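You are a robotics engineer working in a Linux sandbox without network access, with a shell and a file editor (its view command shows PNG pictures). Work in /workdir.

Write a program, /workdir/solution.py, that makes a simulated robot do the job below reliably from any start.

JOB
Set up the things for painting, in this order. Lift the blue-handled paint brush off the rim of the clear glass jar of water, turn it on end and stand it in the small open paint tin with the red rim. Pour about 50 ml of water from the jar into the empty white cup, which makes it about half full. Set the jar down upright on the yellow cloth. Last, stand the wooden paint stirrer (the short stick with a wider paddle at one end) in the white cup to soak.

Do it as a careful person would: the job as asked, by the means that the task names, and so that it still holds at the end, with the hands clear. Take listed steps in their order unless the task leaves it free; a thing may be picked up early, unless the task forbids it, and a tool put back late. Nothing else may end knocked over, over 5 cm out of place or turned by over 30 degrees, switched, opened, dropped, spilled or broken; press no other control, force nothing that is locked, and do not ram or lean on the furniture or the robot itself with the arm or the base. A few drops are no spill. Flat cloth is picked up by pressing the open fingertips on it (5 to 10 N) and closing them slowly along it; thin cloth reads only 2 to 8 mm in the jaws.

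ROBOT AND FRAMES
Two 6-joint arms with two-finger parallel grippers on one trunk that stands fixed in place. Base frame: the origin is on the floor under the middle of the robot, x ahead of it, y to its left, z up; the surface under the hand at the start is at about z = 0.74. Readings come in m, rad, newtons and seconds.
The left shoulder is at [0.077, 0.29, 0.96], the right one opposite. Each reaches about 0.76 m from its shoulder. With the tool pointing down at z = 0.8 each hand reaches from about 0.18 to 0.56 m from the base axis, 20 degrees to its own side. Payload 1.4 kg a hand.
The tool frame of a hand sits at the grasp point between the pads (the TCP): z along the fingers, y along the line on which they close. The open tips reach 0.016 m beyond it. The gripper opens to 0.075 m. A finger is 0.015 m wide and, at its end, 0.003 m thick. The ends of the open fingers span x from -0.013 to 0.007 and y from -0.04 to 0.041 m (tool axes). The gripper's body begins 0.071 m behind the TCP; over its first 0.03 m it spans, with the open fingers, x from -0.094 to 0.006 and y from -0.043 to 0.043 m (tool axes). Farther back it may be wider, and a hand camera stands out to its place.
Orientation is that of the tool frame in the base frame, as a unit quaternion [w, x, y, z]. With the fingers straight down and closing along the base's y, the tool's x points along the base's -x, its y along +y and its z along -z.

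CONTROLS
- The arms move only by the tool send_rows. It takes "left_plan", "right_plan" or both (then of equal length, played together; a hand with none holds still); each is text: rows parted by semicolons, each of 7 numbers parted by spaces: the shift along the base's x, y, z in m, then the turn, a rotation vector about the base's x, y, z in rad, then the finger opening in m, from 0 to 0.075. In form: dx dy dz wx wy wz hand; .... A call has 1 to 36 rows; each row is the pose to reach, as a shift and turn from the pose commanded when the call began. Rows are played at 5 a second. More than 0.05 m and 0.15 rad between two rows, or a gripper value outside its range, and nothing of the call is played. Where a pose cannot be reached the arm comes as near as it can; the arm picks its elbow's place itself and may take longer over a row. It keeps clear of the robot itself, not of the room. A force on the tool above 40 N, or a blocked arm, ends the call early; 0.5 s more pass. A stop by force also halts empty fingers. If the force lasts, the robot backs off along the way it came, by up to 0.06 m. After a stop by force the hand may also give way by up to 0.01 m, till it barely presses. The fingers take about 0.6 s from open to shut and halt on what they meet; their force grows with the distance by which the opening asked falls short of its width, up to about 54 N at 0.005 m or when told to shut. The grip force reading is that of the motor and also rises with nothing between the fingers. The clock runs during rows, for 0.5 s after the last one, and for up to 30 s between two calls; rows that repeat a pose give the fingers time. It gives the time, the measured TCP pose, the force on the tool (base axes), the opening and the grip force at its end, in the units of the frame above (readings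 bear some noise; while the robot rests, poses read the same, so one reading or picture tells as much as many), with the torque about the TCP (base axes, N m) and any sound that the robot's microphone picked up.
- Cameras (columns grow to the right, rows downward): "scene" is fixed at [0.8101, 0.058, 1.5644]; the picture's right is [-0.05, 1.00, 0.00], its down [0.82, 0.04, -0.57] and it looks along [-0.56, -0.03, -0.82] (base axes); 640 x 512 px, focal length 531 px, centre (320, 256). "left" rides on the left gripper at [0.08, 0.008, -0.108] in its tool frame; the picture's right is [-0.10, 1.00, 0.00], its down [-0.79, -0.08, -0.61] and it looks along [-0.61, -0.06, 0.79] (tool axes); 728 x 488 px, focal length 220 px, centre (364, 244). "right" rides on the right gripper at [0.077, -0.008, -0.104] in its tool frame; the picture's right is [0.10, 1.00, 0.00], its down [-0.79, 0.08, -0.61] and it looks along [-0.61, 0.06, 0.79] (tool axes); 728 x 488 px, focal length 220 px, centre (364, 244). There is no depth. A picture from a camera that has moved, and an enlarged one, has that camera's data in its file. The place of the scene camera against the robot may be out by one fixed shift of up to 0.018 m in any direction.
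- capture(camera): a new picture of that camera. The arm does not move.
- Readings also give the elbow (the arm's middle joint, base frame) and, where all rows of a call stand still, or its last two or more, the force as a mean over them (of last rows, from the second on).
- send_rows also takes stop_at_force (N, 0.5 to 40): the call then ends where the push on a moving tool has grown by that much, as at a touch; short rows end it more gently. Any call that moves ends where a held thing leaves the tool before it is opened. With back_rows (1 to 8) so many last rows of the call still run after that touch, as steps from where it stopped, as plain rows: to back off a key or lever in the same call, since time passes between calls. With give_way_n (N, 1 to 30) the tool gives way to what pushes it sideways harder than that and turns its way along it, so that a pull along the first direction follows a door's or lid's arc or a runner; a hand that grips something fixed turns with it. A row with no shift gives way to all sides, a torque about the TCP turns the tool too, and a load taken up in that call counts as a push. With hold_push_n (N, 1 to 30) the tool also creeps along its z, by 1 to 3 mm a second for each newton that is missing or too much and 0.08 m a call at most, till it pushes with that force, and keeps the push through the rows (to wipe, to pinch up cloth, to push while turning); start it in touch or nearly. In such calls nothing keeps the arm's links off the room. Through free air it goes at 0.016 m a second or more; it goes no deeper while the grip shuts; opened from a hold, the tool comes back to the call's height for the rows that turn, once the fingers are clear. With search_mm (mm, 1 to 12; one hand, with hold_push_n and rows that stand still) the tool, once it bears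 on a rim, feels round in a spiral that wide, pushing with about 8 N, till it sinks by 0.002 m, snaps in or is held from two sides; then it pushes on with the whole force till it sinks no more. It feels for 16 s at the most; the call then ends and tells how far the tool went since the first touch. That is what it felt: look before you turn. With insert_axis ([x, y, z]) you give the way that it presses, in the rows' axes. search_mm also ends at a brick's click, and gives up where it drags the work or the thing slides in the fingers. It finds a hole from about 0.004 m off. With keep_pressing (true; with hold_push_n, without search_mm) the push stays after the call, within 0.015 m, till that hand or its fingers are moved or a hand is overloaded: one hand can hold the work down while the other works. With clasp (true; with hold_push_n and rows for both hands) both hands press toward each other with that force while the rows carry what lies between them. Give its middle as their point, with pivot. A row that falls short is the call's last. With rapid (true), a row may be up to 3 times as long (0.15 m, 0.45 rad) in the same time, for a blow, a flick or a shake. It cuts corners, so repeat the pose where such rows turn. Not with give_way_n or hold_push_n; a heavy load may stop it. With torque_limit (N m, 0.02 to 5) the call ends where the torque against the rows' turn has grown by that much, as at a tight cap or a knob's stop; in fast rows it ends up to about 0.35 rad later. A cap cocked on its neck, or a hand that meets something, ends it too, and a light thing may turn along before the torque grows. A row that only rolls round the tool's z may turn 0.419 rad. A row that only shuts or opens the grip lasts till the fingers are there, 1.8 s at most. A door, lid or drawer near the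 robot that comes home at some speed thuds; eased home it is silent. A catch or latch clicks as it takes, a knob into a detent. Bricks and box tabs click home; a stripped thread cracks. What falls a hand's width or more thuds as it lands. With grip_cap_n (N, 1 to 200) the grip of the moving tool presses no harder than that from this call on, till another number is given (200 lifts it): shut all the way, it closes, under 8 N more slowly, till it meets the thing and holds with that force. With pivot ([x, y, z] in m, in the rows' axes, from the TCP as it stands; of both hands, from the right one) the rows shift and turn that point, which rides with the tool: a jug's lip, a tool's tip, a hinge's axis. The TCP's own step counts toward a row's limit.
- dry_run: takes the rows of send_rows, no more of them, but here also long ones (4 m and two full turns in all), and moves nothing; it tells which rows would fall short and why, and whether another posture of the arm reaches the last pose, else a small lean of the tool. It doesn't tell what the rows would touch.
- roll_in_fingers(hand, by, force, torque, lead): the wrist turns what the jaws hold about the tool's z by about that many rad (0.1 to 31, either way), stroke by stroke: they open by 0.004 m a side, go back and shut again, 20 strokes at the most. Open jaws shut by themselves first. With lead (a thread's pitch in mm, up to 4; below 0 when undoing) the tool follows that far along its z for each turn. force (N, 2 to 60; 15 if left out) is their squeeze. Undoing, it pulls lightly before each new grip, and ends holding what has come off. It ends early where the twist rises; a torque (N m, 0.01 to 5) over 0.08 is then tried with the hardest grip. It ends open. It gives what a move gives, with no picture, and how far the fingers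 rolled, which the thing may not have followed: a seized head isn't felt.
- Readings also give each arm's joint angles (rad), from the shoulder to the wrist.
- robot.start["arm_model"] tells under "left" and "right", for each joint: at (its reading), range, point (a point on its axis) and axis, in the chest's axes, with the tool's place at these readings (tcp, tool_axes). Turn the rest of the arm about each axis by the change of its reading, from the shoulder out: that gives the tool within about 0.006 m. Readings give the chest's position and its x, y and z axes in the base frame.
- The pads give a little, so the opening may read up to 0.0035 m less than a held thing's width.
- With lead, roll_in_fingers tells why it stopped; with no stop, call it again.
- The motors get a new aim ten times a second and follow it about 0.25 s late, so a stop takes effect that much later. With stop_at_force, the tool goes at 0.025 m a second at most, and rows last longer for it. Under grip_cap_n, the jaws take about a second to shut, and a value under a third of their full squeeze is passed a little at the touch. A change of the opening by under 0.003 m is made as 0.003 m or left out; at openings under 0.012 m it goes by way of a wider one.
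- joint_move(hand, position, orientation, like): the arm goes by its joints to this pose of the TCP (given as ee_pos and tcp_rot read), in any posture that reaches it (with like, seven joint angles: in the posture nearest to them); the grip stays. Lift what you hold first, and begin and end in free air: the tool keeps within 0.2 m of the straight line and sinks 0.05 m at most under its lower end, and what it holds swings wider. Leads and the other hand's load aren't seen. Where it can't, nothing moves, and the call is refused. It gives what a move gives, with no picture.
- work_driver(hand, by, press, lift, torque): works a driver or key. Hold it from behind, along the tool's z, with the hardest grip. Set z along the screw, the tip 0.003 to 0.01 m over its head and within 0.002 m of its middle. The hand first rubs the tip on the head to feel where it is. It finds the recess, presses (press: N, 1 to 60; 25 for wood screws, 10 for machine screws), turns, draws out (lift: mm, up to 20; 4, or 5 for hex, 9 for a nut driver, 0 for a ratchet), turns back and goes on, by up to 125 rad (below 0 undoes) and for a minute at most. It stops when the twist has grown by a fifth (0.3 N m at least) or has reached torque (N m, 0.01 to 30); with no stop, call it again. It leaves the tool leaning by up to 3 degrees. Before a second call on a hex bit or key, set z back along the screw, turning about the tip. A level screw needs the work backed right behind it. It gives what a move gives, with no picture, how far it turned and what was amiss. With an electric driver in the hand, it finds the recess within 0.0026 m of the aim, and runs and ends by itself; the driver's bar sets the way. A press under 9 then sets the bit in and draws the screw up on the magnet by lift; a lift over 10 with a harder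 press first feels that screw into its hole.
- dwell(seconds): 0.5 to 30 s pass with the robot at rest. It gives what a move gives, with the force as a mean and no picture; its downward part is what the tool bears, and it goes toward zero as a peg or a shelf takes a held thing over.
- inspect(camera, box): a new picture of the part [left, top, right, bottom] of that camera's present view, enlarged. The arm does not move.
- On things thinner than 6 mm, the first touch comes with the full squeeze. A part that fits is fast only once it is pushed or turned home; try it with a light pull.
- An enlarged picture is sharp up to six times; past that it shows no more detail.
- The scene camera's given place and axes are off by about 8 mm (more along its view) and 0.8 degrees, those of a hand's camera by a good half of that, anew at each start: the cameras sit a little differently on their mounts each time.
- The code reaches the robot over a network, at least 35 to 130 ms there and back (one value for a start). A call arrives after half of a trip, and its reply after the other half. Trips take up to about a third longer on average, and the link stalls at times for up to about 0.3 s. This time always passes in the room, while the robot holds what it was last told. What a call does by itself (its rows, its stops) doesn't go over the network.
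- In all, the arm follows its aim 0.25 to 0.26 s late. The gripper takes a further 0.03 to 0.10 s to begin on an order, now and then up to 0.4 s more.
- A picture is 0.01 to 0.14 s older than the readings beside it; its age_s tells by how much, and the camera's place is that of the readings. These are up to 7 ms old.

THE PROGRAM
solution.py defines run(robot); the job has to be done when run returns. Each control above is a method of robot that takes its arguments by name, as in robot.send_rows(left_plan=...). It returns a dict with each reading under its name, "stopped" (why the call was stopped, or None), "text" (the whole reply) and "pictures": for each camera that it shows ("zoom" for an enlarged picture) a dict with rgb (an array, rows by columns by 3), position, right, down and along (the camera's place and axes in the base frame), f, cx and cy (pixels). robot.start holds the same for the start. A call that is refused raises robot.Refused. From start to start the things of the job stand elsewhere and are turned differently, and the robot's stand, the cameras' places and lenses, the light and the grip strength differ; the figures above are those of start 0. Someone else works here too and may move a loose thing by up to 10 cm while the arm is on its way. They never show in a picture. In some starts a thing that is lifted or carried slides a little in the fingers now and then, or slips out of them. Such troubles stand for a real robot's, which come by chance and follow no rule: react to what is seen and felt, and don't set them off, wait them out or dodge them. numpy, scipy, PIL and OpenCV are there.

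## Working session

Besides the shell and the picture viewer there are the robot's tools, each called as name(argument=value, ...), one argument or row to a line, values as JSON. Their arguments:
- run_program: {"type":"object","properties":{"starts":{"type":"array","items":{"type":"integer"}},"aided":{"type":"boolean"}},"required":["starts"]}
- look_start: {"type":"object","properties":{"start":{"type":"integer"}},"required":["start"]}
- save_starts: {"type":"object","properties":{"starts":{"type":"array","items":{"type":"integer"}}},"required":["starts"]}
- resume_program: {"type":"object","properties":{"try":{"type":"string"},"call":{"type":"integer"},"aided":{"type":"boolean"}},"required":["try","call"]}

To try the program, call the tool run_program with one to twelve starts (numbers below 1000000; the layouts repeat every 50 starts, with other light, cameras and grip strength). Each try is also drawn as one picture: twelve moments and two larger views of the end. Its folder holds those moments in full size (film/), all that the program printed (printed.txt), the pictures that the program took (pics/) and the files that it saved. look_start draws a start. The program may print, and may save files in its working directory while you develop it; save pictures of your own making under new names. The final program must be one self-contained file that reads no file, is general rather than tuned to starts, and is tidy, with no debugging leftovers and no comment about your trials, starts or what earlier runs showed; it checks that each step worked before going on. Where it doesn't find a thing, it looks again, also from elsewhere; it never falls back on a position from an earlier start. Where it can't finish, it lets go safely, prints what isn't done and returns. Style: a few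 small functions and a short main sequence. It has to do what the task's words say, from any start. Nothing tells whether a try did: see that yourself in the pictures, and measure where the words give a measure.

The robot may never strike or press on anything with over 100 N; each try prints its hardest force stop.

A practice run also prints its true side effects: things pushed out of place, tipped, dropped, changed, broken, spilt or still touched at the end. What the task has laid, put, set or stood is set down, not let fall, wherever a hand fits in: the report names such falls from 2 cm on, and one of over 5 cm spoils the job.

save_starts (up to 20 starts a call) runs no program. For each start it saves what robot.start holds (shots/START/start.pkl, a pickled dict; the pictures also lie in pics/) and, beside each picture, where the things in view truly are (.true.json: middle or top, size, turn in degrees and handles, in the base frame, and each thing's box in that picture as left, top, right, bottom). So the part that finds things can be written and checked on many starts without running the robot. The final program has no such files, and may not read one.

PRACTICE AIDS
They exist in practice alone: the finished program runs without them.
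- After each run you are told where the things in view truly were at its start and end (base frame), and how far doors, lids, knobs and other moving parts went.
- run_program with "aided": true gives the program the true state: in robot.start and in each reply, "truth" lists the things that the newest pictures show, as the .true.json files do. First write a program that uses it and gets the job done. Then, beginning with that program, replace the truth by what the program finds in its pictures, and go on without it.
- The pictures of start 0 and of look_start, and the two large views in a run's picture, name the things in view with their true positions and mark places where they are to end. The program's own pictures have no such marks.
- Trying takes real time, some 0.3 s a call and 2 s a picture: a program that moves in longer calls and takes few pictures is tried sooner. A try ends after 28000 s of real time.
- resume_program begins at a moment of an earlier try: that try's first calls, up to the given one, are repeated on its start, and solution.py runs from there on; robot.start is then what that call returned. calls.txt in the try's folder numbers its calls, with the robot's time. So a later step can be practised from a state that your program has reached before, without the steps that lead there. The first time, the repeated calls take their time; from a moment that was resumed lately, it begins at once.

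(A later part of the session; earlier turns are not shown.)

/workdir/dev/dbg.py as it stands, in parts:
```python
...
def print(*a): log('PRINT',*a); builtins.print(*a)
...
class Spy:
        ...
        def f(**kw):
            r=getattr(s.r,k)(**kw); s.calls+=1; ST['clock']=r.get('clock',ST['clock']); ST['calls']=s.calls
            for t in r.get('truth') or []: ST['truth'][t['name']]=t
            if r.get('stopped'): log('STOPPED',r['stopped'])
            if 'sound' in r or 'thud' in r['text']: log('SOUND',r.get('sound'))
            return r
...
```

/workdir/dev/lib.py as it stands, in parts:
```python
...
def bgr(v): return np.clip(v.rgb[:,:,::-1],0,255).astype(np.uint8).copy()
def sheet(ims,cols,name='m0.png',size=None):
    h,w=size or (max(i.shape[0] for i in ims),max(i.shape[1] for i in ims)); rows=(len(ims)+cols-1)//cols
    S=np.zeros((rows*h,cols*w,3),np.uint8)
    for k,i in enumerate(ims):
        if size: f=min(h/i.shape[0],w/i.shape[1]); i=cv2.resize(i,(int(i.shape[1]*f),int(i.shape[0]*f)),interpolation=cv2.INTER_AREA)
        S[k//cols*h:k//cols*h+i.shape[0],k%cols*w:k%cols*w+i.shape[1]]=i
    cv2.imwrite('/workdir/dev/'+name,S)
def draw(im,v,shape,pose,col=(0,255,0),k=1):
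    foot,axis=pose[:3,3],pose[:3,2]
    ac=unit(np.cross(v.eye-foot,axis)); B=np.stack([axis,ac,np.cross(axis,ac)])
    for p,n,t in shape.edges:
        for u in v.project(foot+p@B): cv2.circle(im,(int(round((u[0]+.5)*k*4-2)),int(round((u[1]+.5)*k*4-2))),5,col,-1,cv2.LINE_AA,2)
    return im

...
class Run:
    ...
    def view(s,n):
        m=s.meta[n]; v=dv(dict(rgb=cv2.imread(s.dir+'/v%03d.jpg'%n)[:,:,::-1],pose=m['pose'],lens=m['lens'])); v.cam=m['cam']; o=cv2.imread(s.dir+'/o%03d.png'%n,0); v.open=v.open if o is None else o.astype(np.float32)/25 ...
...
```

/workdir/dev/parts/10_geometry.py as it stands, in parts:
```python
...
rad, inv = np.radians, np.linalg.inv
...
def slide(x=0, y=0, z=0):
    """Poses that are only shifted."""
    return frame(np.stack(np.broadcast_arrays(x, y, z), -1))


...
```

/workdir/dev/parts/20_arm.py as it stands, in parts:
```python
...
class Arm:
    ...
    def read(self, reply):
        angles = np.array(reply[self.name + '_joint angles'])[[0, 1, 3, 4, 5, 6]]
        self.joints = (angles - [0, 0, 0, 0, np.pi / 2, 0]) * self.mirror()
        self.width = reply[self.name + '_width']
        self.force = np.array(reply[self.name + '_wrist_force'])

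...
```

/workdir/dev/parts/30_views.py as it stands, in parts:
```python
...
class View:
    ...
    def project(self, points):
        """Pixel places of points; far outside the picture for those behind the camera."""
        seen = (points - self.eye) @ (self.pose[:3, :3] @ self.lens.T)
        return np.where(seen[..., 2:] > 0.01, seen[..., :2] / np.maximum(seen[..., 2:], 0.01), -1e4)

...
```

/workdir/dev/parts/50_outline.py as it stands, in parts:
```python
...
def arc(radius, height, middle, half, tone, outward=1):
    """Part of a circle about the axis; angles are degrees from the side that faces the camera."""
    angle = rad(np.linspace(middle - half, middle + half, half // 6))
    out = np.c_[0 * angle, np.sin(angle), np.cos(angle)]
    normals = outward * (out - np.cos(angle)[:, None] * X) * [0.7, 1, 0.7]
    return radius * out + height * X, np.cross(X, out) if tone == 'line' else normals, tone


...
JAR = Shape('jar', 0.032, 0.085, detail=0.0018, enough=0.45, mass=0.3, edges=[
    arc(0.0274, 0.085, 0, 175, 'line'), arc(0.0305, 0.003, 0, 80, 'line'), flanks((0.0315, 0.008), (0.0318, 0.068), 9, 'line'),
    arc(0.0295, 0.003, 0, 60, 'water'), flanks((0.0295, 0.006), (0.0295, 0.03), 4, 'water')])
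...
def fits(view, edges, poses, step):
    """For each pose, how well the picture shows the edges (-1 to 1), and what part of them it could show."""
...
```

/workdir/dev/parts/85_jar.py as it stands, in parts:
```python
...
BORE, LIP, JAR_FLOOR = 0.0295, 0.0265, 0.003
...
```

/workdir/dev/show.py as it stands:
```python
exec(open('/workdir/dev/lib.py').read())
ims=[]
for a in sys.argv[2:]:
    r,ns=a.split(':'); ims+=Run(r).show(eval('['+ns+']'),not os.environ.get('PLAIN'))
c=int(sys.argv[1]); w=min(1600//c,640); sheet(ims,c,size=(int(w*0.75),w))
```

```bash
cd /workdir/runs; cut -c1-170 010_start0/log.txt
```

```text
87 calibrated #39 157s [121, 120, 116, 108, 226, 185, 69, 94, 114, 156, 77, 123, 98, 193, 192, 143, 138, 112]
87 fit tin v22 0.96/1.5 (s96/10 l98/3 r97/2) d [-0.2 -1.3 0. ] 0 tilt 0 err [9.3 -3.8 -0.5] 0
87 fit tin v25 0.12/1.5 (s14/10 l9/2 r8/2) d [-0.6 -1.9 0. ] 0 tilt 0 err [155.9 -220.4 -0.5] 0
87 fit tin v28 0.09/1.5 (s7/10 l10/2 r12/2) d [1.2 0.5 0. ] 0 tilt 0 err [ 49.7 -230. -0.5] 0
87 fit cup v34 0.91/1.5 (s92/10 l79/2 r99/2) d [2.6 1.2 0. ] 0 tilt 0 err [8.6 -3.8 0. ] 0
87 fit cup v37 0.48/1.5 (s45/10 l43/2 r64/2) d [2.3 1. 0. ] 0 tilt 0 err [291.8 6.5 0. ] 0
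87 fit cup v40 0.28/1.5 (s32/10 l14/2 r22/2) d [1.7 -0.5 0. ] 0 tilt 0 err [57.2 113. 0. ] 0
87 fit brush v46 0.90/1.5 (s96/10 l71/3 r86/2) d [-1. -1.8 0. ] 1 tilt 90 err [8.1 -4.8 1. ] 15
87 fit brush v46 0.78/1.4 (s83/9 l64/3 r73/2) d [0.9 48.1 0. ] 0 tilt 90 err [8.9 45.1 1. ] 15
87 fit brush v49 0.70/1.6 (s73/10 l61/3 r70/2) d [2.8 0. 0. ] 1 tilt 90 err [8.9 45. 1. ] 15
87 fit brush v49 0.87/1.5 (s92/10 l71/3 r89/2) d [-1.1 -49. 0. ] 1 tilt 90 err [8. -4. 1.] 15
87 fit brush v52 0.55/1.5 (s82/10 l0/2 r0/2) d [3.1 -0.2 0. ] 1 tilt 90 err [-38. -9.2 -84. ] 15
87 fit brush v52 0.45/1.4 (s70/9 l1/2 r1/2) d [1.8 51.4 0. ] 0 tilt 90 err [-38.3 42.4 -84. ] 15
87 fit jar v55 0.67/1.3 (s58/9 l80/2 r89/2) d [1. -0.1 0. ] 0 tilt 0 err [10.1 -3.9 0.5] 0
87 fit stirrer v61 0.85/1.0 (s85/10) d [0.5 4.8 0. ] 2 tilt 90 err [5.6 -4. 0. ] 0
87 fit stirrer v61 0.66/1.0 (s66/10) d [1.5 3.5 0. ] 1 tilt 90 err [5.9 -4.1 0. ] 0
87 fit stirrer v62 0.41/1.5 (s51/10 l15/2 r28/2) d [0.2 0.8 0. ] 0 tilt 90 err [364.2 -23.9 0. ] 0
87 fit stirrer v62 0.43/1.5 (s52/10 l16/2 r33/2) d [-30.2 -5.4 0. ] 4 tilt 90 err [333.5 -26.5 0. ] 0
87 fit stirrer v65 0.37/1.5 (s53/10 l4/2 r-0/2) d [-3.8 -1.7 0. ] 1 tilt 90 err [276.2 76.9 0. ] 0
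87 fit stirrer v65 0.33/1.5 (s48/10 l4/2 r-0/2) d [-5.1 0.9 0. ] 2 tilt 90 err [275. 75.8 0. ] 0
87 fit tin v69 0.99/1.5 (s98/10 l98/3 r99/2) d [0.1 -0. 0. ] 0 tilt 0 err [9.4 -3.8 -0.5] 0
87 fit brush v72 0.89/1.5 (s96/10 l72/3 r84/2) d [0.6 0. 0. ] 0 tilt 90 err [8.2 -4.8 1. ] 15
87 fit brush v72 0.77/1.4 (s83/9 l64/3 r71/2) d [-0.6 49.9 0. ] 1 tilt 90 err [8.7 45.1 1. ] 15
87 best_stick_grasp #95 (np.float64(0.022), 'left', ([-22.2, 30.9, 99. , 46.1, 19.1, 69.7])) (0s)
140 travel #96 ('left', ([-18.1, 23.8, 91.1, 62.4, 20.2, 73.8])) (7s)
140 fit brush v75 0.85/2.2 (s95/10 l77/9 r74/2) d [3.4 -0.3 -0. ] 1 tilt 90 err [9.9 -5. 1. ] 15
140 fit brush v75 0.74/2.0 (s83/9 l68/8 r61/2) d [1.6 49.8 0. ] 0 tilt 90 err [9.7 45.1 1. ] 15
142 reach #100 ('left', ([0.5, -1. , 0.5]), 'w33.5', ([0.4, 0.1, 1. ])) (3s)
142 fit brush v78 0.82/2.1 (s94/9 l73/10 r73/2) d [-0.6 -0.3 -0. ] 0 tilt 90 err [9.6 -5.4 1. ] 15
142 fit brush v78 0.72/1.9 (s82/8 l66/9 r60/2) d [1. 50. 0.] 1 tilt 90 err [9.6 45. 1. ] 15
146 reach #104 ('left', ([-0.4, -0.7, -1. ]), 'w33.5', ([0.6, 1.3, 2.1])) (4s)
148 grip #105 w8.4 (4s)
150 fit tin v81 0.98/2.2 (s98/10 l99/10 r94/2) d [0.6 -0.3 0. ] 0 tilt 0 err [10. -4.1 -0.5] 0
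156 travel #110 ('left', ([-34.7, 31.6, 93.9, 65.3, -53.9, 85. ])) (12s)
156 fit brush v84 0.74/1.0 (s68/7 l94/2 r81/1) d [-3. -3.3 0.8] 4 tilt 19 err [9.1 -2.9 -1.3] 74
156 fit tin v87 0.95/1.2 (s97/9 l43/0 r99/2) d [-0.6 0.3 0. ] 0 tilt 0 err [9.5 -3.8 -0.5] 0
160 reach #118 ('left', ([-0.2, -0.8, -1.5]), 'w8.4', ([-1. , 2.7, 0. ])) (6s)
160 fit brush v90 0.73/1.0 (s65/7 l97/2 r76/1) d [-0.6 0.2 -0.1] 0 tilt 15 err [8.3 -3.1 -1.2] 78
160 fit tin v93 0.95/1.2 (s97/9 l33/0 r99/2) d [-0. 0. 0.] 0 tilt 0 err [9.5 -3.8 -0.5] 0
164 reach #125 ('left', ([0.2, -1.2, 0. ]), 'w8.4', ([0.4, 1.2, 1.5])) (4s)
166 reach #126 ('left', ([-0.7, -1.5, -0.8]), 'w8.4', ([0.6, 0.4, 0.9])) (8s)
169 reach #127 ('left', ([1. , 1. , 1.5]), 'w8.4', ([1.4, -2.9, -1.5])) (23s)
171 grip #128 w16.4 (6s)
172 grip #129 w34.4 (3s)
175 fit tin v96 0.85/1.8 (s91/9 l74/6 r92/2) d [-0.4 0.5 0. ] 0 tilt 0 err [9.1 -3.3 -0.5] 0
175 fit brush v99 0.72/2.1 (s72/10 l75/9 r63/2) d [-6. -8.1 5.5] 6 tilt 51 err [6.5 -5.1 -4.1] 44
184 travel #137 ('left', ([ 5.8, -28.9, 106.1, 74.4, -0.1, -0.1])) (11s)
184 PRINT done: stand the brush in the tin
184 fit cup v102 0.94/1.5 (s92/10 l96/2 r99/2) d [1. 0.2 0. ] 0 tilt 0 err [9.6 -3.6 0. ] 0
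184 fit jar v105 0.67/1.5 (s61/10 l81/2 r74/2) d [0.7 0.2 0. ] 0 tilt 0 err [10.9 -3.7 0.5] 0
184 best_jar_grasp #146 ('right', ([50.1, 39.9, 115. , -25.4, 14.4, 14.9]), 'down 37') (1s)
193 travel #150 ('right', ([53.9, 22.4, 130. , -22.4, 17.2, 17.3])) (7s)
193 fit jar v114 0.74/2.2 (s67/10 l78/2 r79/10) d [-0.8 1. 0. ] 0 tilt 0 err [10.1 -2.6 0.5] 0
196 reach #154 ('right', ([1.2, -0.6, -1. ]), 'w75.0', ([-2.1, -1.8, 1.7])) (4s)
196 fit jar v117 0.73/2.2 (s67/10 l78/2 r78/10) d [0.2 -0.6 0. ] 0 tilt 0 err [10.3 -3.2 0.5] 0
199 reach #158 ('right', ([-0.2, -0.2, -1. ]), 'w75.0', ([-3.4, -1.6, 2.1])) (4s)
201 grip #159 w63.2 (3s)
203 fit cup v120 0.89/1.8 (s96/10 l95/2 r78/6) d [0.2 0.2 0. ] 0 tilt 0 err [9.8 -3.4 0. ] 0
213 travel #165 ('right', ([19.1, 27.5, 98.6, 51.7, -47.6, -82.9])) (22s)
213 fit jar v123 0.68/1.4 (s70/4 l69/2 r66/8) d [0.1 -1.7 3.7] 1 tilt 10 err [8.7 -3.9 1.2] 8
213 fit cup v126 0.95/1.7 (s92/8 l97/2 r97/6) d [-0.6 -0.5 0. ] 0 tilt 0 err [9.2 -3.9 0. ] 0
213 PRINT water 146.54084596375762 [46.5 60.6]
223 PRINT tilt 38.5 37.4
228 PRINT tilt 44.5 44.3
232 PRINT tilt 47.8 47.3
236 PRINT tilt 51.0 50.8
240 PRINT tilt 54.2 54.2
245 PRINT tilt 57.4 57.0
249 PRINT tilt 60.6 60.4
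261 PRINT tilt 10.0 11.2
261 PRINT done: pour 50 ml of water into the cup
270 travel #216 ('right', ([36.1, 73.5, 39.4, 14.7, 3.8, 5. ])) (20s)
270 fit jar v156 0.69/1.4 (s60/5 l71/1 r75/8) d [0.6 -0.1 -0.6] 2 tilt 1 err [8.3 -5.6 -0.9] 1
272 reach #220 ('right', ([0.5, 0.1, 1. ]), 'w62.6', ([-7.9, -5.5, -0.4])) (7s)
276 touch_down #223 (True, ([631.4, 101. , 787.8]), ([-4.5, -4.5, -1.3])) (10s)
276 PRINT touch True [0.6 0.1 0.7]
277 grip #224 w70.7 (5s)
279 grip #225 w74.7 (3s)
281 fit jar v159 0.62/2.2 (s53/10 l77/2 r68/10) d [4.9 5.8 0. ] 0 tilt 0 err [10.9 -2.2 -0.5] 0
281 PRINT water left 117.01395909046313
288 travel #233 ('right', ([-5.4, -28.7, 104.6, 75. , 0.4, 0.4])) (11s)
288 PRINT done: set the jar on the cloth
288 fit cup v165 0.94/1.5 (s93/10 l93/2 r99/2) d [0.4 0. 0. ] 0 tilt 0 err [9.5 -3.9 0. ] 0
288 fit stirrer v168 0.85/1.0 (s85/10) d [0.1 0. 0. ] 0 tilt 90 err [5.6 -3.8 0. ] 0
288 fit stirrer v168 0.67/1.0 (s67/10) d [-1.3 2.3 0. ] 3 tilt 90 err [5.9 -4.2 0. ] 0
288 best_stick_grasp #237 (np.float64(0.021), 'right', ([33.4, 34.7, 118.8, 38. , -2.1, 4.7])) (0s)
293 travel #238 ('right', ([33.1, 26.2, 109.8, 55.8, -2.1, 4.8])) (7s)
293 fit stirrer v169 0.94/1.2 (s90/2 r95/10) d [3.4 1.5 0. ] 0 tilt 90 err [8.9 -2.1 0. ] 0
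293 fit stirrer v169 0.71/1.2 (s57/2 r75/10) d [0.7 3.5 0. ] 3 tilt 90 err [8. -2.8 0. ] 0
295 reach #241 ('right', ([0.1, 1. , -0.3]), 'w35.3', ([1.5, 1.1, 1. ])) (4s)
295 fit stirrer v171 0.04/0.8 (s12/1 r2/7) d [-21.4 -26.2 0. ] 3 tilt 90 err [-57.4 6.8 0. ] 18
295 fit stirrer v171 0.04/0.8 (s16/1 r2/7) d [-25.7 -19.9 0. ] 4 tilt 90 err [-57.6 6.7 0. ] 18
295 PRINT the stirrer is not where it was; trying again
295 fit cup v173 0.93/1.4 (s96/10 l93/2 r75/2) d [-0. 0.3 0. ] 0 tilt 0 err [9.5 -3.6 0. ] 0
295 fit stirrer v176 0.03/0.8 (s10/1 r2/7) d [-21. -26.6 0. ] 3 tilt 90 err [-57. 6.4 0. ] 12
295 fit stirrer v176 0.03/1.0 (s0/0 r3/10) d [-4. -4.5 0. ] 4 tilt 90 err [-35.9 22.2 0. ] 12
295 fit stirrer v180 0.94/1.5 (s93/5 r95/10) d [-0.9 1.8 0. ] 1 tilt 90 err [8.5 -4.5 0. ] 12
295 fit stirrer v180 0.71/1.6 (s65/6 r74/10) d [-0.8 1.5 0. ] 1 tilt 90 err [8.5 -4.3 0. ] 12
295 fit stirrer v182 0.69/1.4 (s64/6 r72/8) d [-34.2 -10.8 0. ] 1 tilt 90 err [8.1 -4.5 0. ] 12
295 fit stirrer v182 0.92/1.3 (s91/5 r93/8) d [-31. -9.4 0. ] 1 tilt 90 err [11.5 -3.6 0. ] 12
295 fit stirrer v184 0.91/1.5 (s90/5 r92/10) d [35.6 10.9 0. ] 1 tilt 90 err [8.1 -4.6 0. ] 12
295 fit stirrer v184 0.70/1.5 (s67/6 r72/10) d [33.8 16.2 0. ] 4 tilt 90 err [8.1 -4.5 0. ] 12
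295 best_stick_grasp #256 (np.float64(0.021), 'right', ([21.6, 30.6, 123.1, 27.7, -1.6, 4.4])) (0s)
303 travel #257 ('right', ([21.6, 18.7, 117.9, 44.7, -1.4, 4.1])) (5s)
303 fit stirrer v186 0.94/1.4 (s93/4 r95/10) d [-0.3 1.3 -0. ] 1 tilt 90 err [8.5 -3.7 -0. ] 12
303 fit stirrer v186 0.69/1.5 (s61/5 r74/10) d [0.9 -2.1 0. ] 3 tilt 90 err [8.5 -3.6 0. ] 12
305 reach #260 ('right', ([-0.7, -0.1, -1.7]), 'w35.3', ([-0.2, -0.4, 1.3])) (4s)
305 fit stirrer v188 0.94/1.3 (s93/3 r94/10) d [1.7 0.7 -0. ] 0 tilt 90 err [10.1 -3. -0. ] 12
305 fit stirrer v188 0.69/1.3 (s52/3 r74/10) d [0.6 3.3 -0. ] 2 tilt 90 err [10. -2.8 -0. ] 12
308 reach #263 ('right', ([0.7, -0.1, -0.4]), 'w35.3', ([-0.4, -0.7, 1.5])) (5s)
310 grip #264 w21.4 (3s)
313 touch_down #267 (True, ([317.1, -195.7, 756.7]), ([-1.1, -0.4, 4.1])) (7s)
314 grip #268 w6.8 (4s)
316 fit cup v190 0.93/1.8 (s93/10 l93/2 r94/5) d [0.1 -0.2 0. ] 0 tilt 0 err [9.6 -3.8 0. ] 0
323 travel #273 ('right', ([20.4, 16.8, 128.7, -16.2, -66.6, -32.5])) (13s)
323 fit stirrer v193 0.47/1.6 (s56/8 l30/2 r43/6) d [0.1 -2. -0.7] 1 tilt 16 err [9.5 -3.7 0.8] 75
323 fit cup v196 0.93/1.2 (s93/9 l93/2) d [-0. 0.1 0. ] 0 tilt 0 err [9.6 -3.7 0. ] 0
326 reach #279 ('right', ([1.1, -0.2, -0.3]), 'w6.8', ([0.9, -1.2, 2. ])) (3s)
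326 fit stirrer v198 0.52/1.5 (s63/7 l49/2 r41/6) d [0.2 -0. -2.6] 1 tilt 14 err [9.3 -3.9 -0.1] 76
326 fit cup v201 0.92/1.2 (s92/9 l93/2) d [-0.1 -0. 0. ] 0 tilt 0 err [9.5 -3.7 0. ] 0
329 reach #285 ('right', ([0.3, 0.1, 1.1]), 'w6.8', ([-0.4, 0.2, 2.2])) (3s)
331 reach #286 ('right', ([0.9, -0.7, -0.7]), 'w6.8', ([-0.6, 0. , 1.4])) (6s)
334 reach #287 ('right', ([-2. , -0.1, -0.3]), 'w6.8', ([-0.4, -0.3, -2.7])) (9s)
335 grip #288 w14.6 (5s)
337 grip #289 w33.8 (3s)
339 fit cup v203 0.78/2.2 (s84/9 l88/2 r69/10) d [-0.1 0.3 0. ] 0 tilt 0 err [9.4 -3.4 0. ] 0
339 fit stirrer v206 0.52/2.2 (s63/10 l44/2 r42/10) d [0.3 6.6 3.3] 4 tilt 29 err [8.8 -0.1 4.3] 60
346 travel #297 ('right', ([-6.2, -28.9, 105.8, 74.6, -0.2, -0.5])) (8s)
346 PRINT done: stand the stirrer in the cup
346 end 1016s
```

View /workdir/runs/010_start0/film.png

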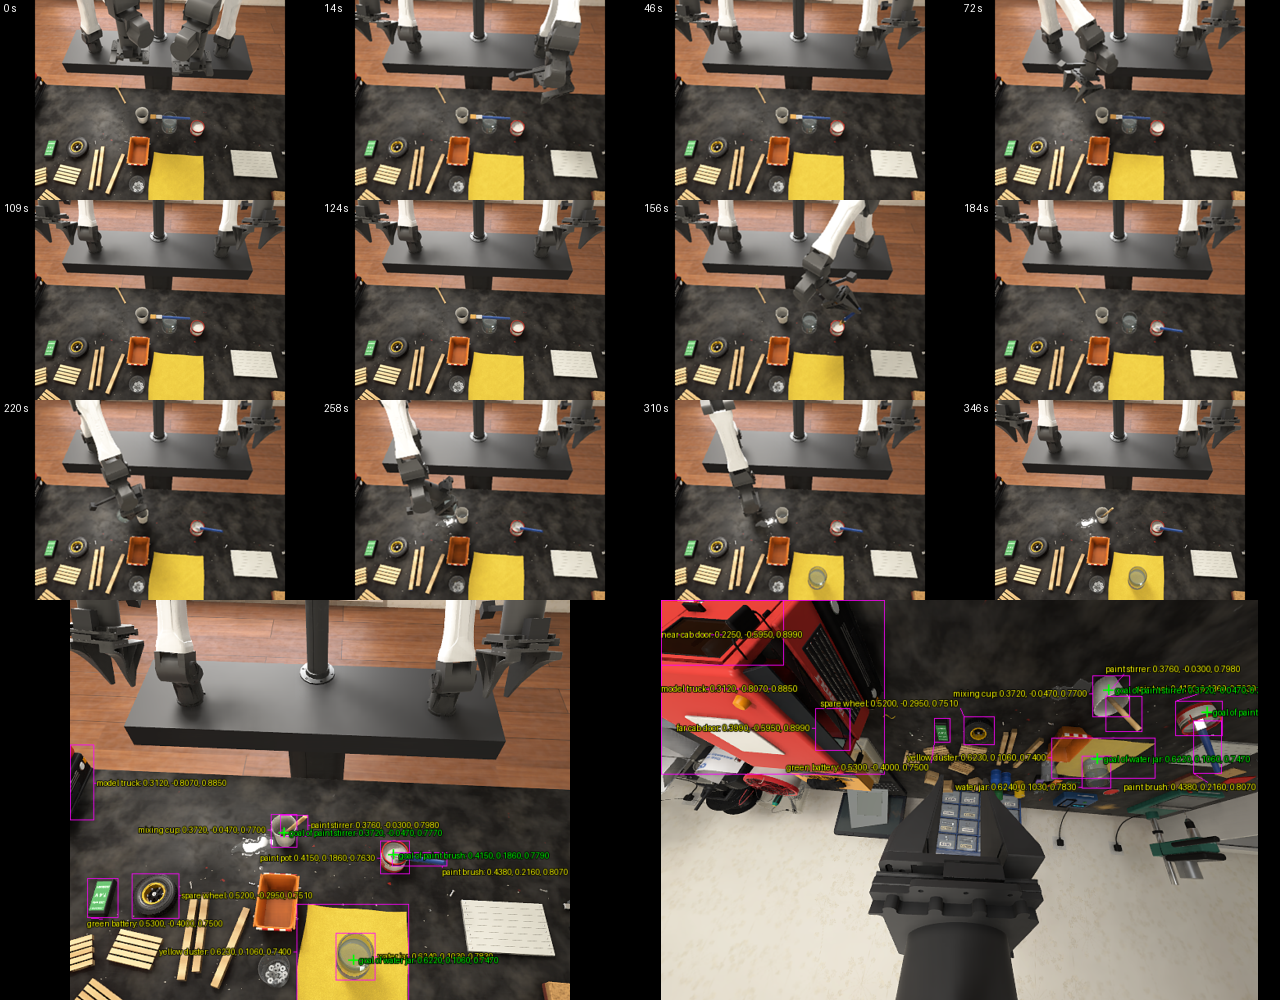

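```bash
cd /workdir/dev; PLAIN=1 python show.py 4 '010_start0:129,132,135,138,141,144,147,150,131,134,137,140,143,146,149,152'
```

```text
(no output)
```

View /workdir/dev/m0.png

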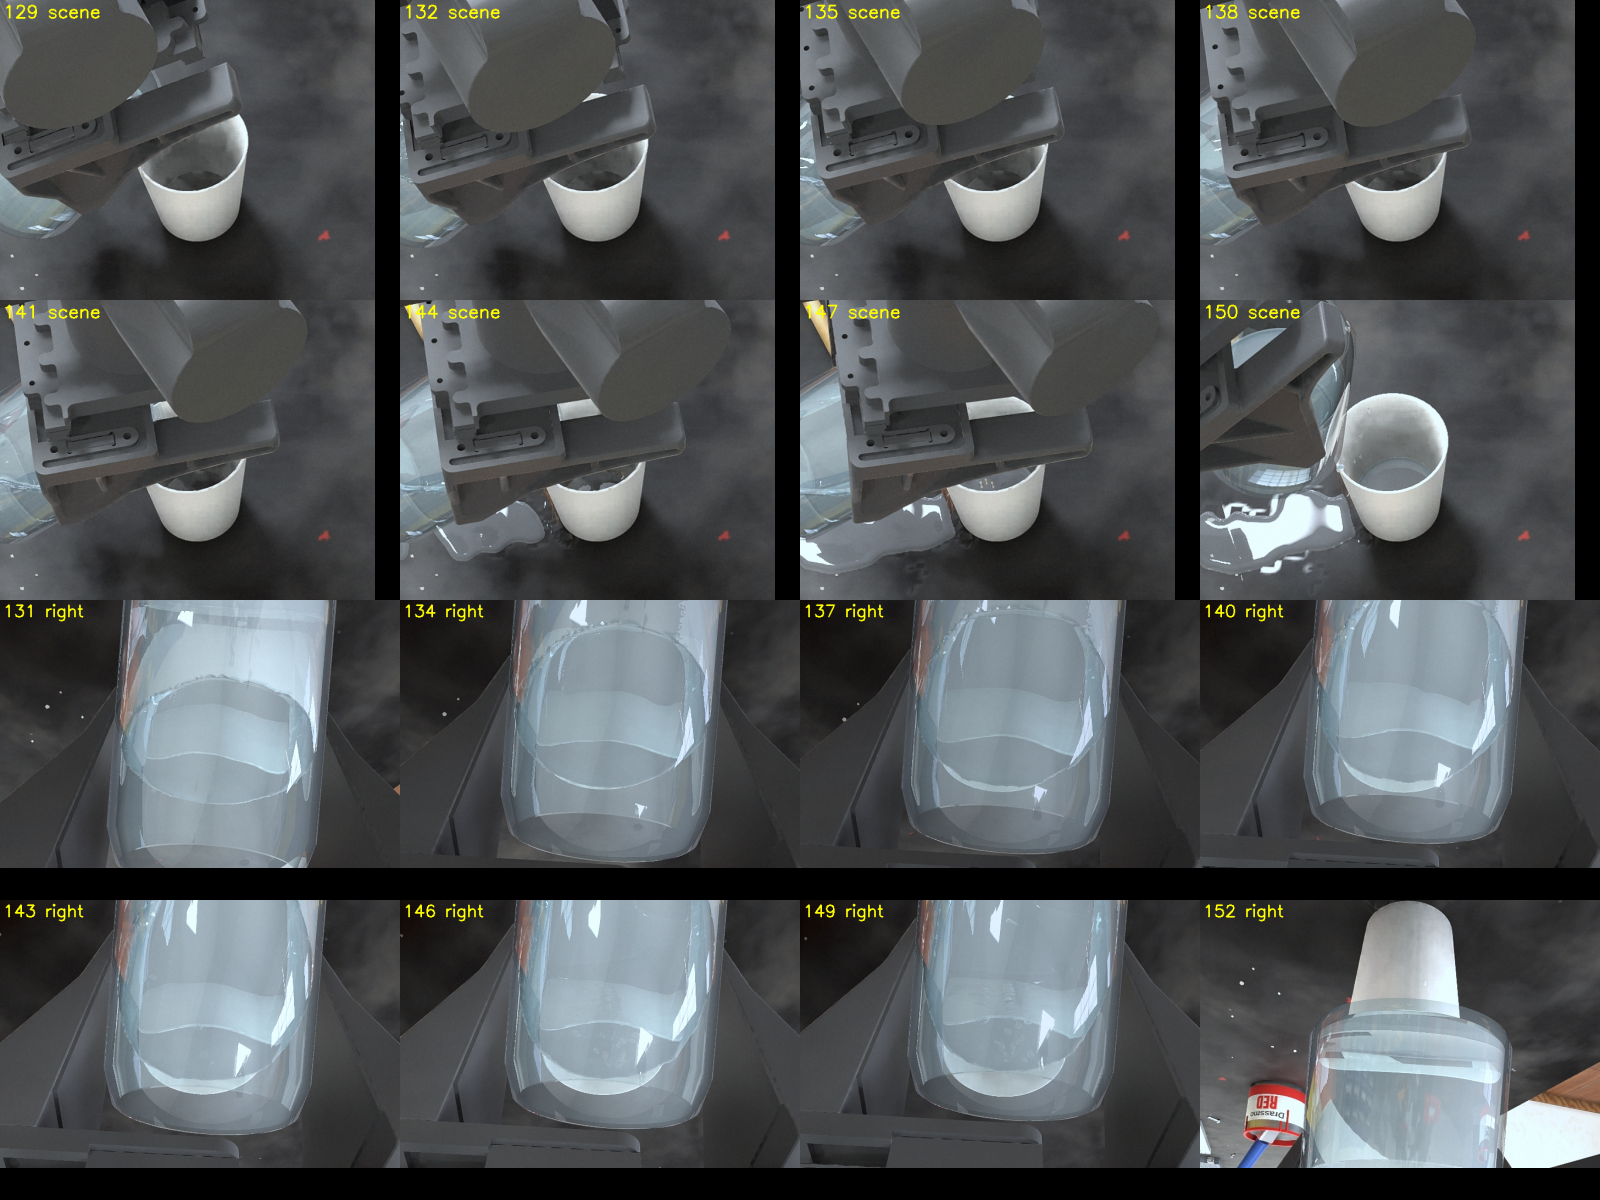

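```bash
cd /workdir/dev; PLAIN=1 python show.py 3 '010_start0:139,142,145,148,151,124'
```

```text
(no output)
```

View /workdir/dev/m0.png

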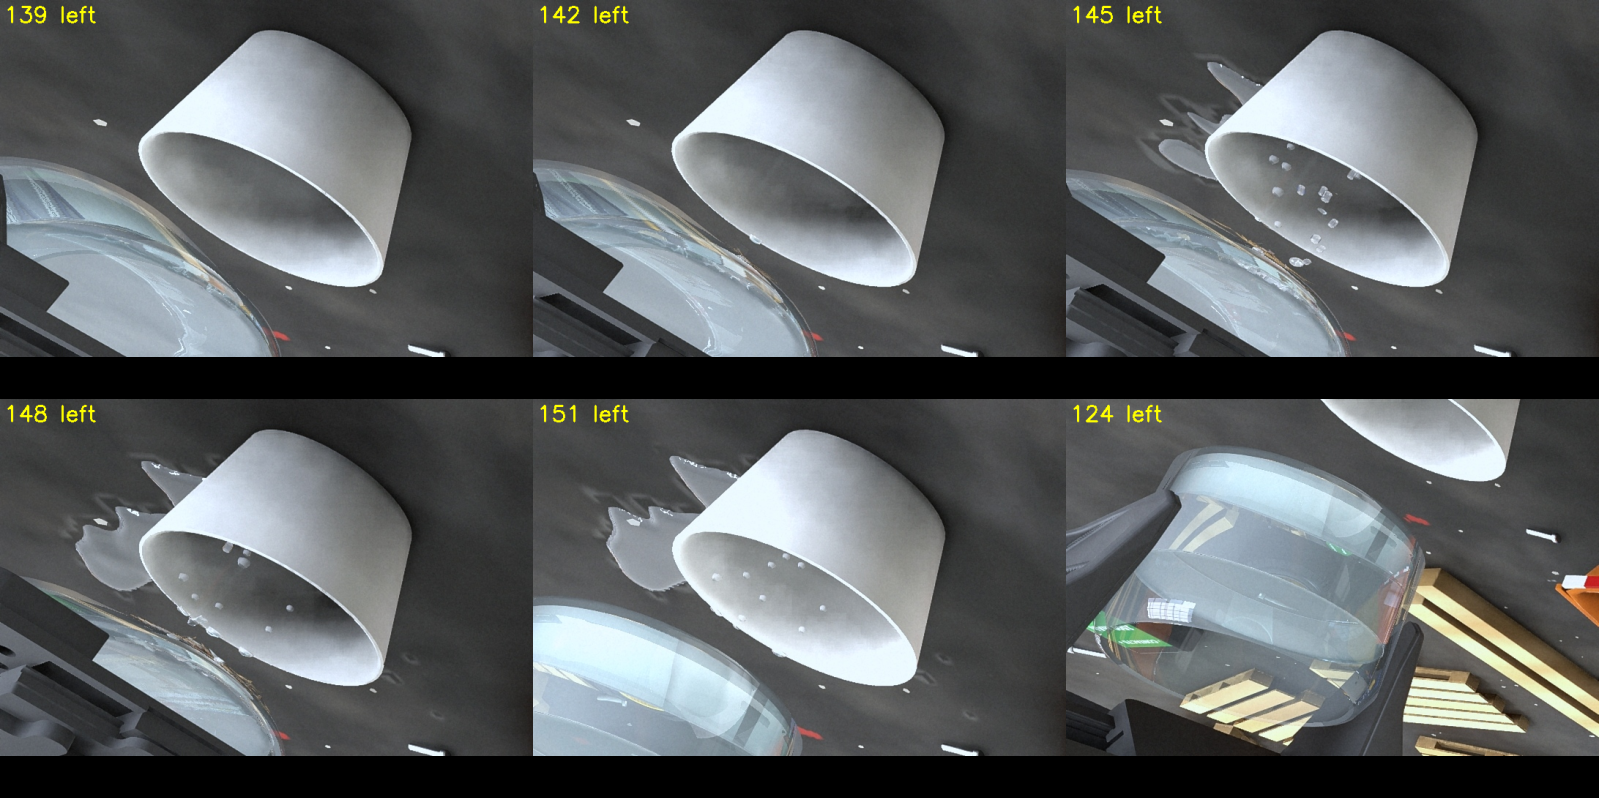

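```bash
cd /workdir/dev; PLAIN=1 python show.py 4 '010_start0:102,165,166,167,156,158,162,164,190,192,193,195,203,205,206,208'
```

```text
(no output)
```

View /workdir/dev/m0.png

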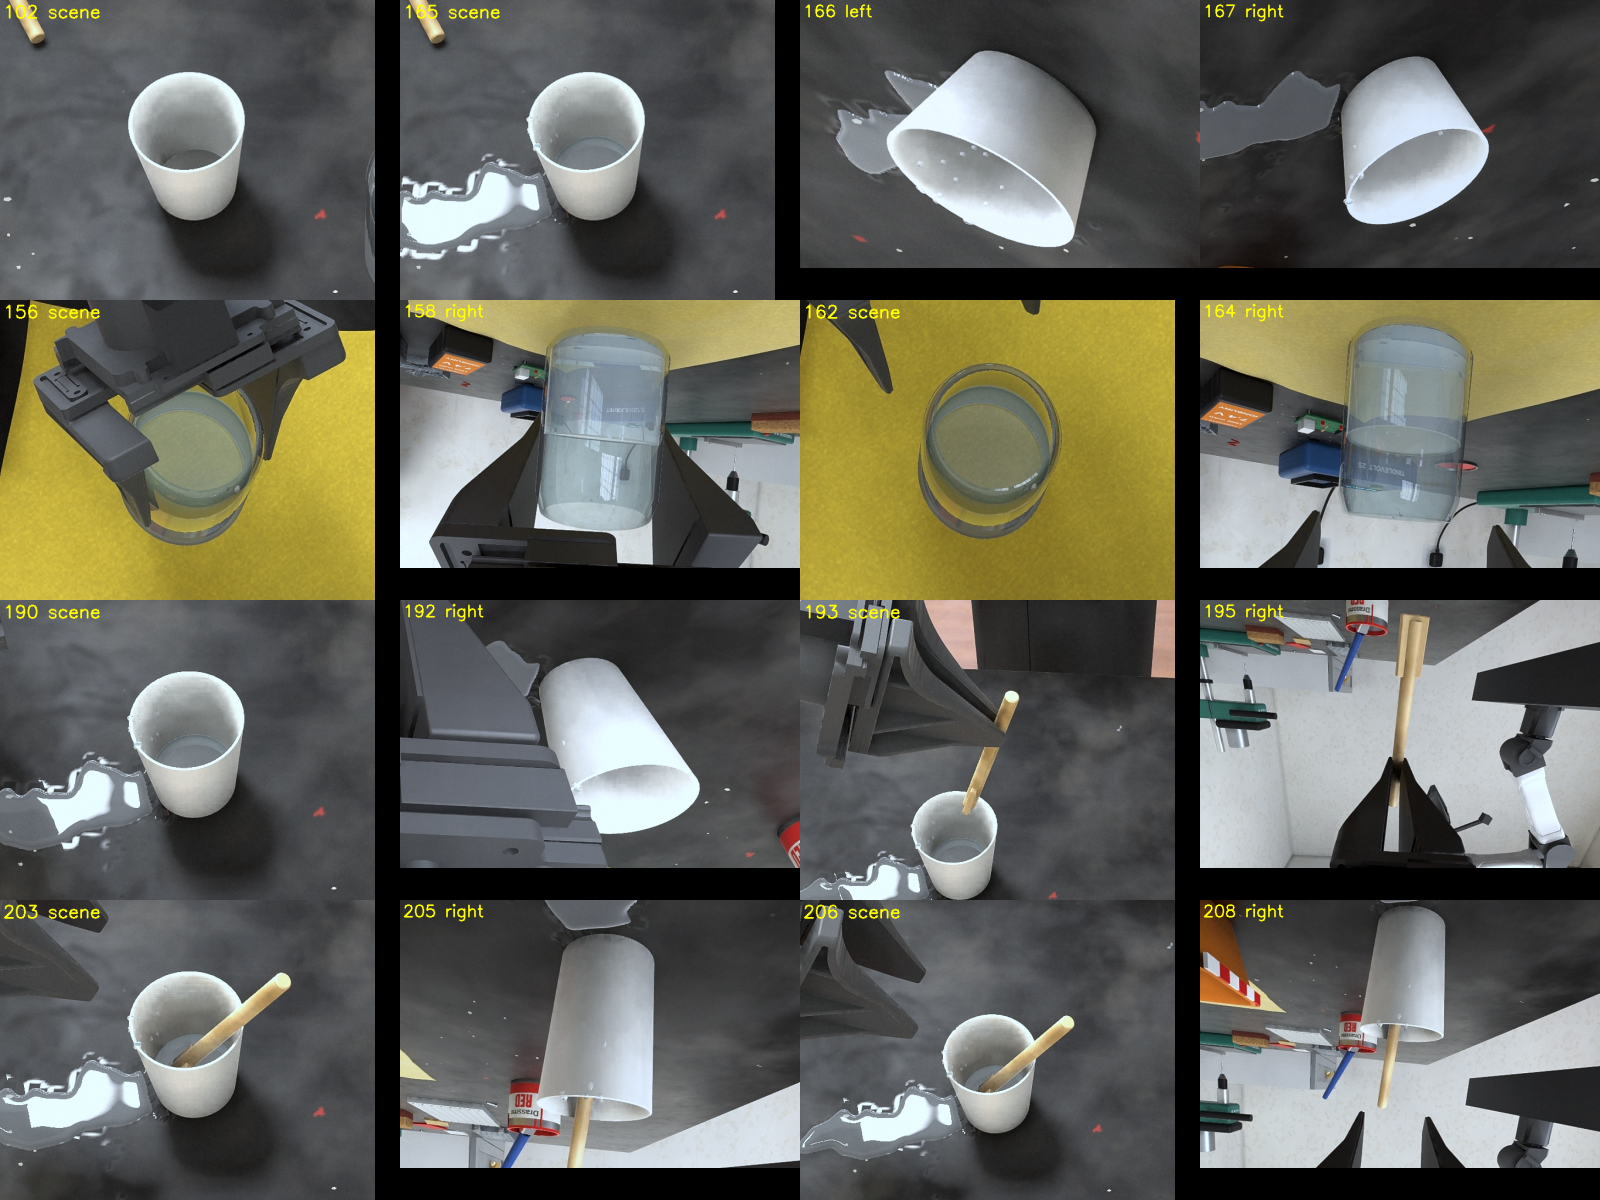

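```bash
cd /workdir/dev; cat > w1.py <<'E'
exec(open('/workdir/dev/lib.py').read())
R=Run('010_start0')
def fit_for(n): return max([f for f in R.fits if n in f['views']],key=lambda f:max(f['each']))
def ring(im,v,c,r,col):
    a=rad(np.arange(0,360,6)); 
    for u in v.project(c+np.c_[r*np.cos(a),r*np.sin(a),0*a]): cv2.circle(im,(int(u[0]*4),int(u[1]*4)),4,col,-1,cv2.LINE_AA,2)
ims=[]
for n,m in ((108,105),(114,114),(116,116),(119,119),(162,159),(164,159),(158,158)):
    v=R.view(n); p=fit_for(m)['pose']
    H=np.arange(0.015,0.072,0.0005); s=fits(v,[arc(BORE,0,0,175,'line')],p@slide(z=H),0.0008)[0]
    from scipy.signal import find_peaks
    k=find_peaks(s)[0]; k=k[np.argsort(-s[k])[:4]]; print(n,v.cam,H[k]*1e3,s[k])
    im=bgr(v); ring(im,v,(p@slide(z=H[k[0]]))[:3,3],BORE,(0,255,0)); draw(im,v,JAR,p,(0,0,255)); ims.append(im)
v=R.view(165); p=fit_for(165)['pose']; im=bgr(v)
for h in (0.002,0.01,0.02): ring(im,v,p[:3,3]+h*Z,0.0185+h/8,(0,255,0))
ims.append(im)
sheet(ims[:1]+ims[2:6]+ims[7:],3,size=(430,533))
E
python w1.py
```

```text
108 scene [] []Traceback (most recent call last):
  File "/workdir/dev/w1.py", line 13, in <module>
    im=bgr(v); ring(im,v,(p@slide(z=H[k[0]]))[:3,3],BORE,(0,255,0)); draw(im,v,JAR,p,(0,0,255)); ims.append(im)
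                                      ~^^^
IndexError: index 0 is out of bounds for axis 0 with size 0
```

View /workdir/dev/m0.png

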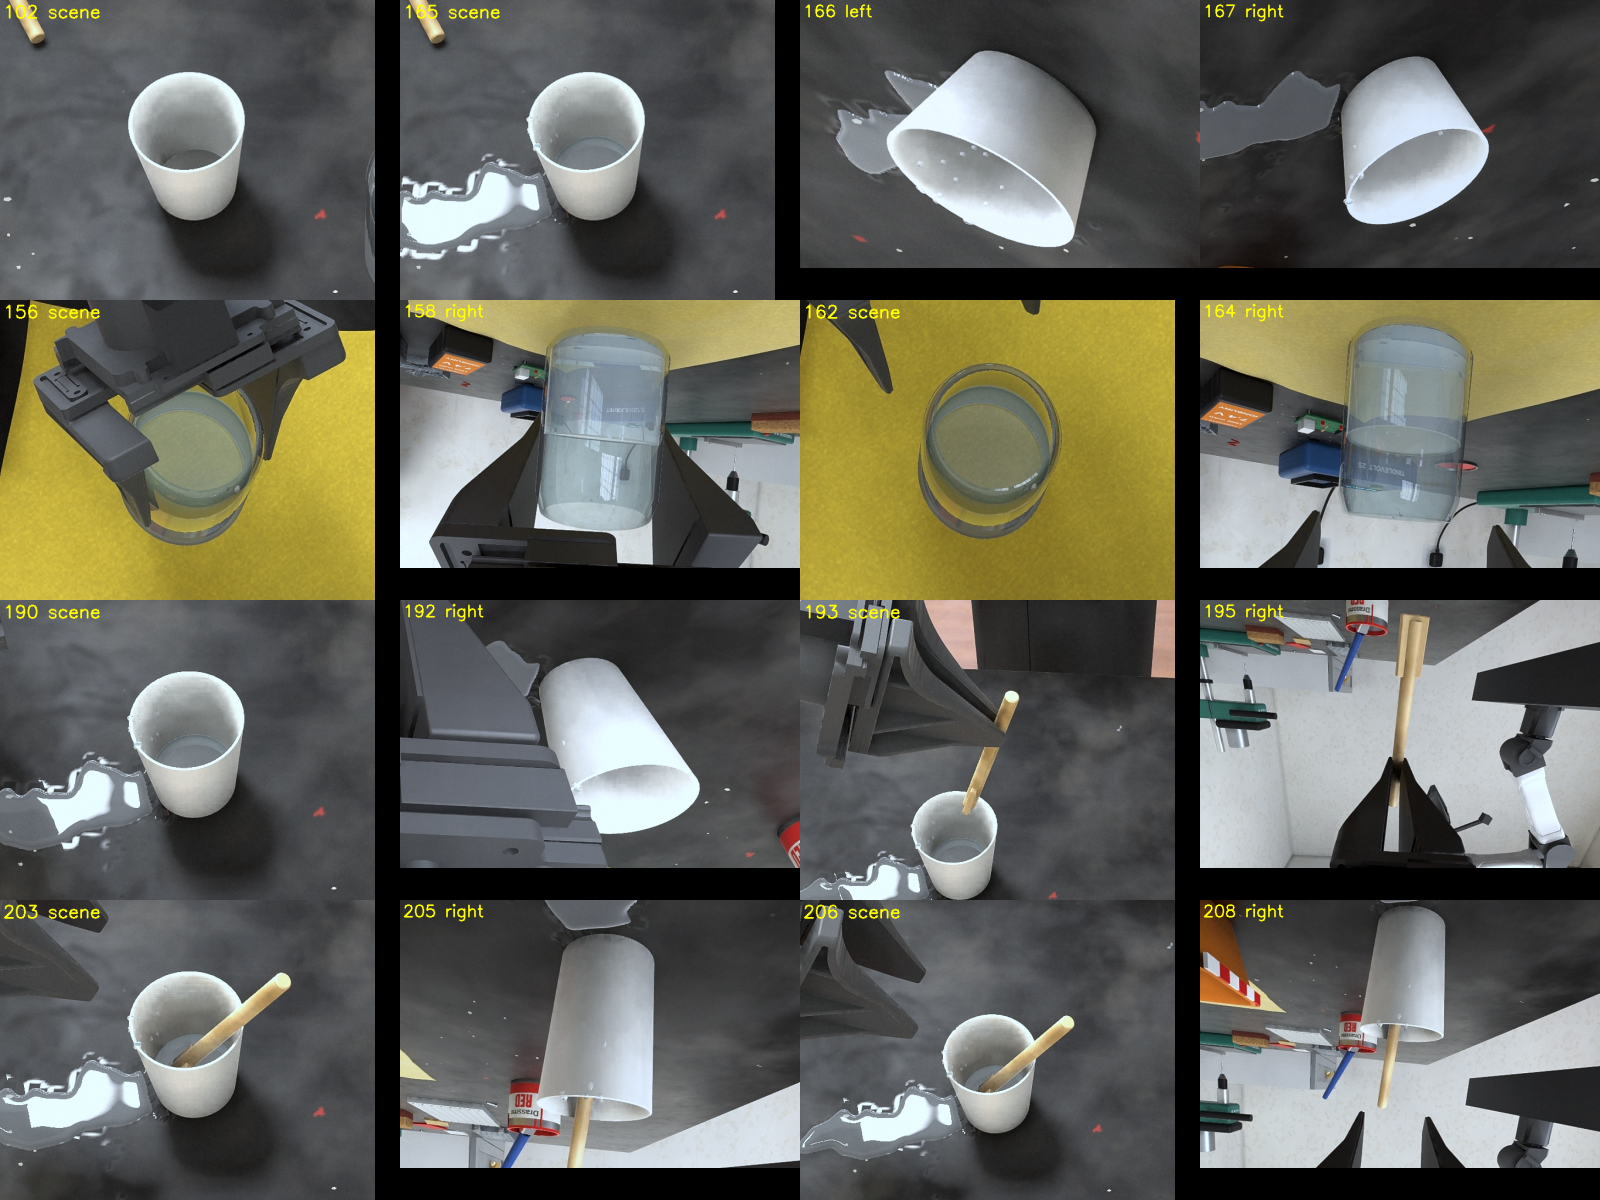

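```bash
cd /workdir/dev; sed -i 's/(108,105)/(111,105)/' w1.py; python w1.py
```

```text
111 scene [56.5 20.5 69.5 47. ] [0.86 0.69 0.42 0.37]
114 scene [54.5 21.  65.5 15.5] [0.71 0.53 0.3  0.28]
116 right [54.  20.5 19.5 64.5] [0.78 0.2  0.18 0.15]
119 right [54.  18.5 27.5 16. ] [0.62 0.15 0.13 0.11]
162 scene [47.5 17.5 18.5 24.5] [0.72 0.53 0.53 0.52]
164 right [46.  58.  69.5 31. ] [0.78 0.2  0.19 0.16]
158 right [45.5 32.5 38.5 24.5] [ 0.61  0.05 -0.01 -0.02]
```

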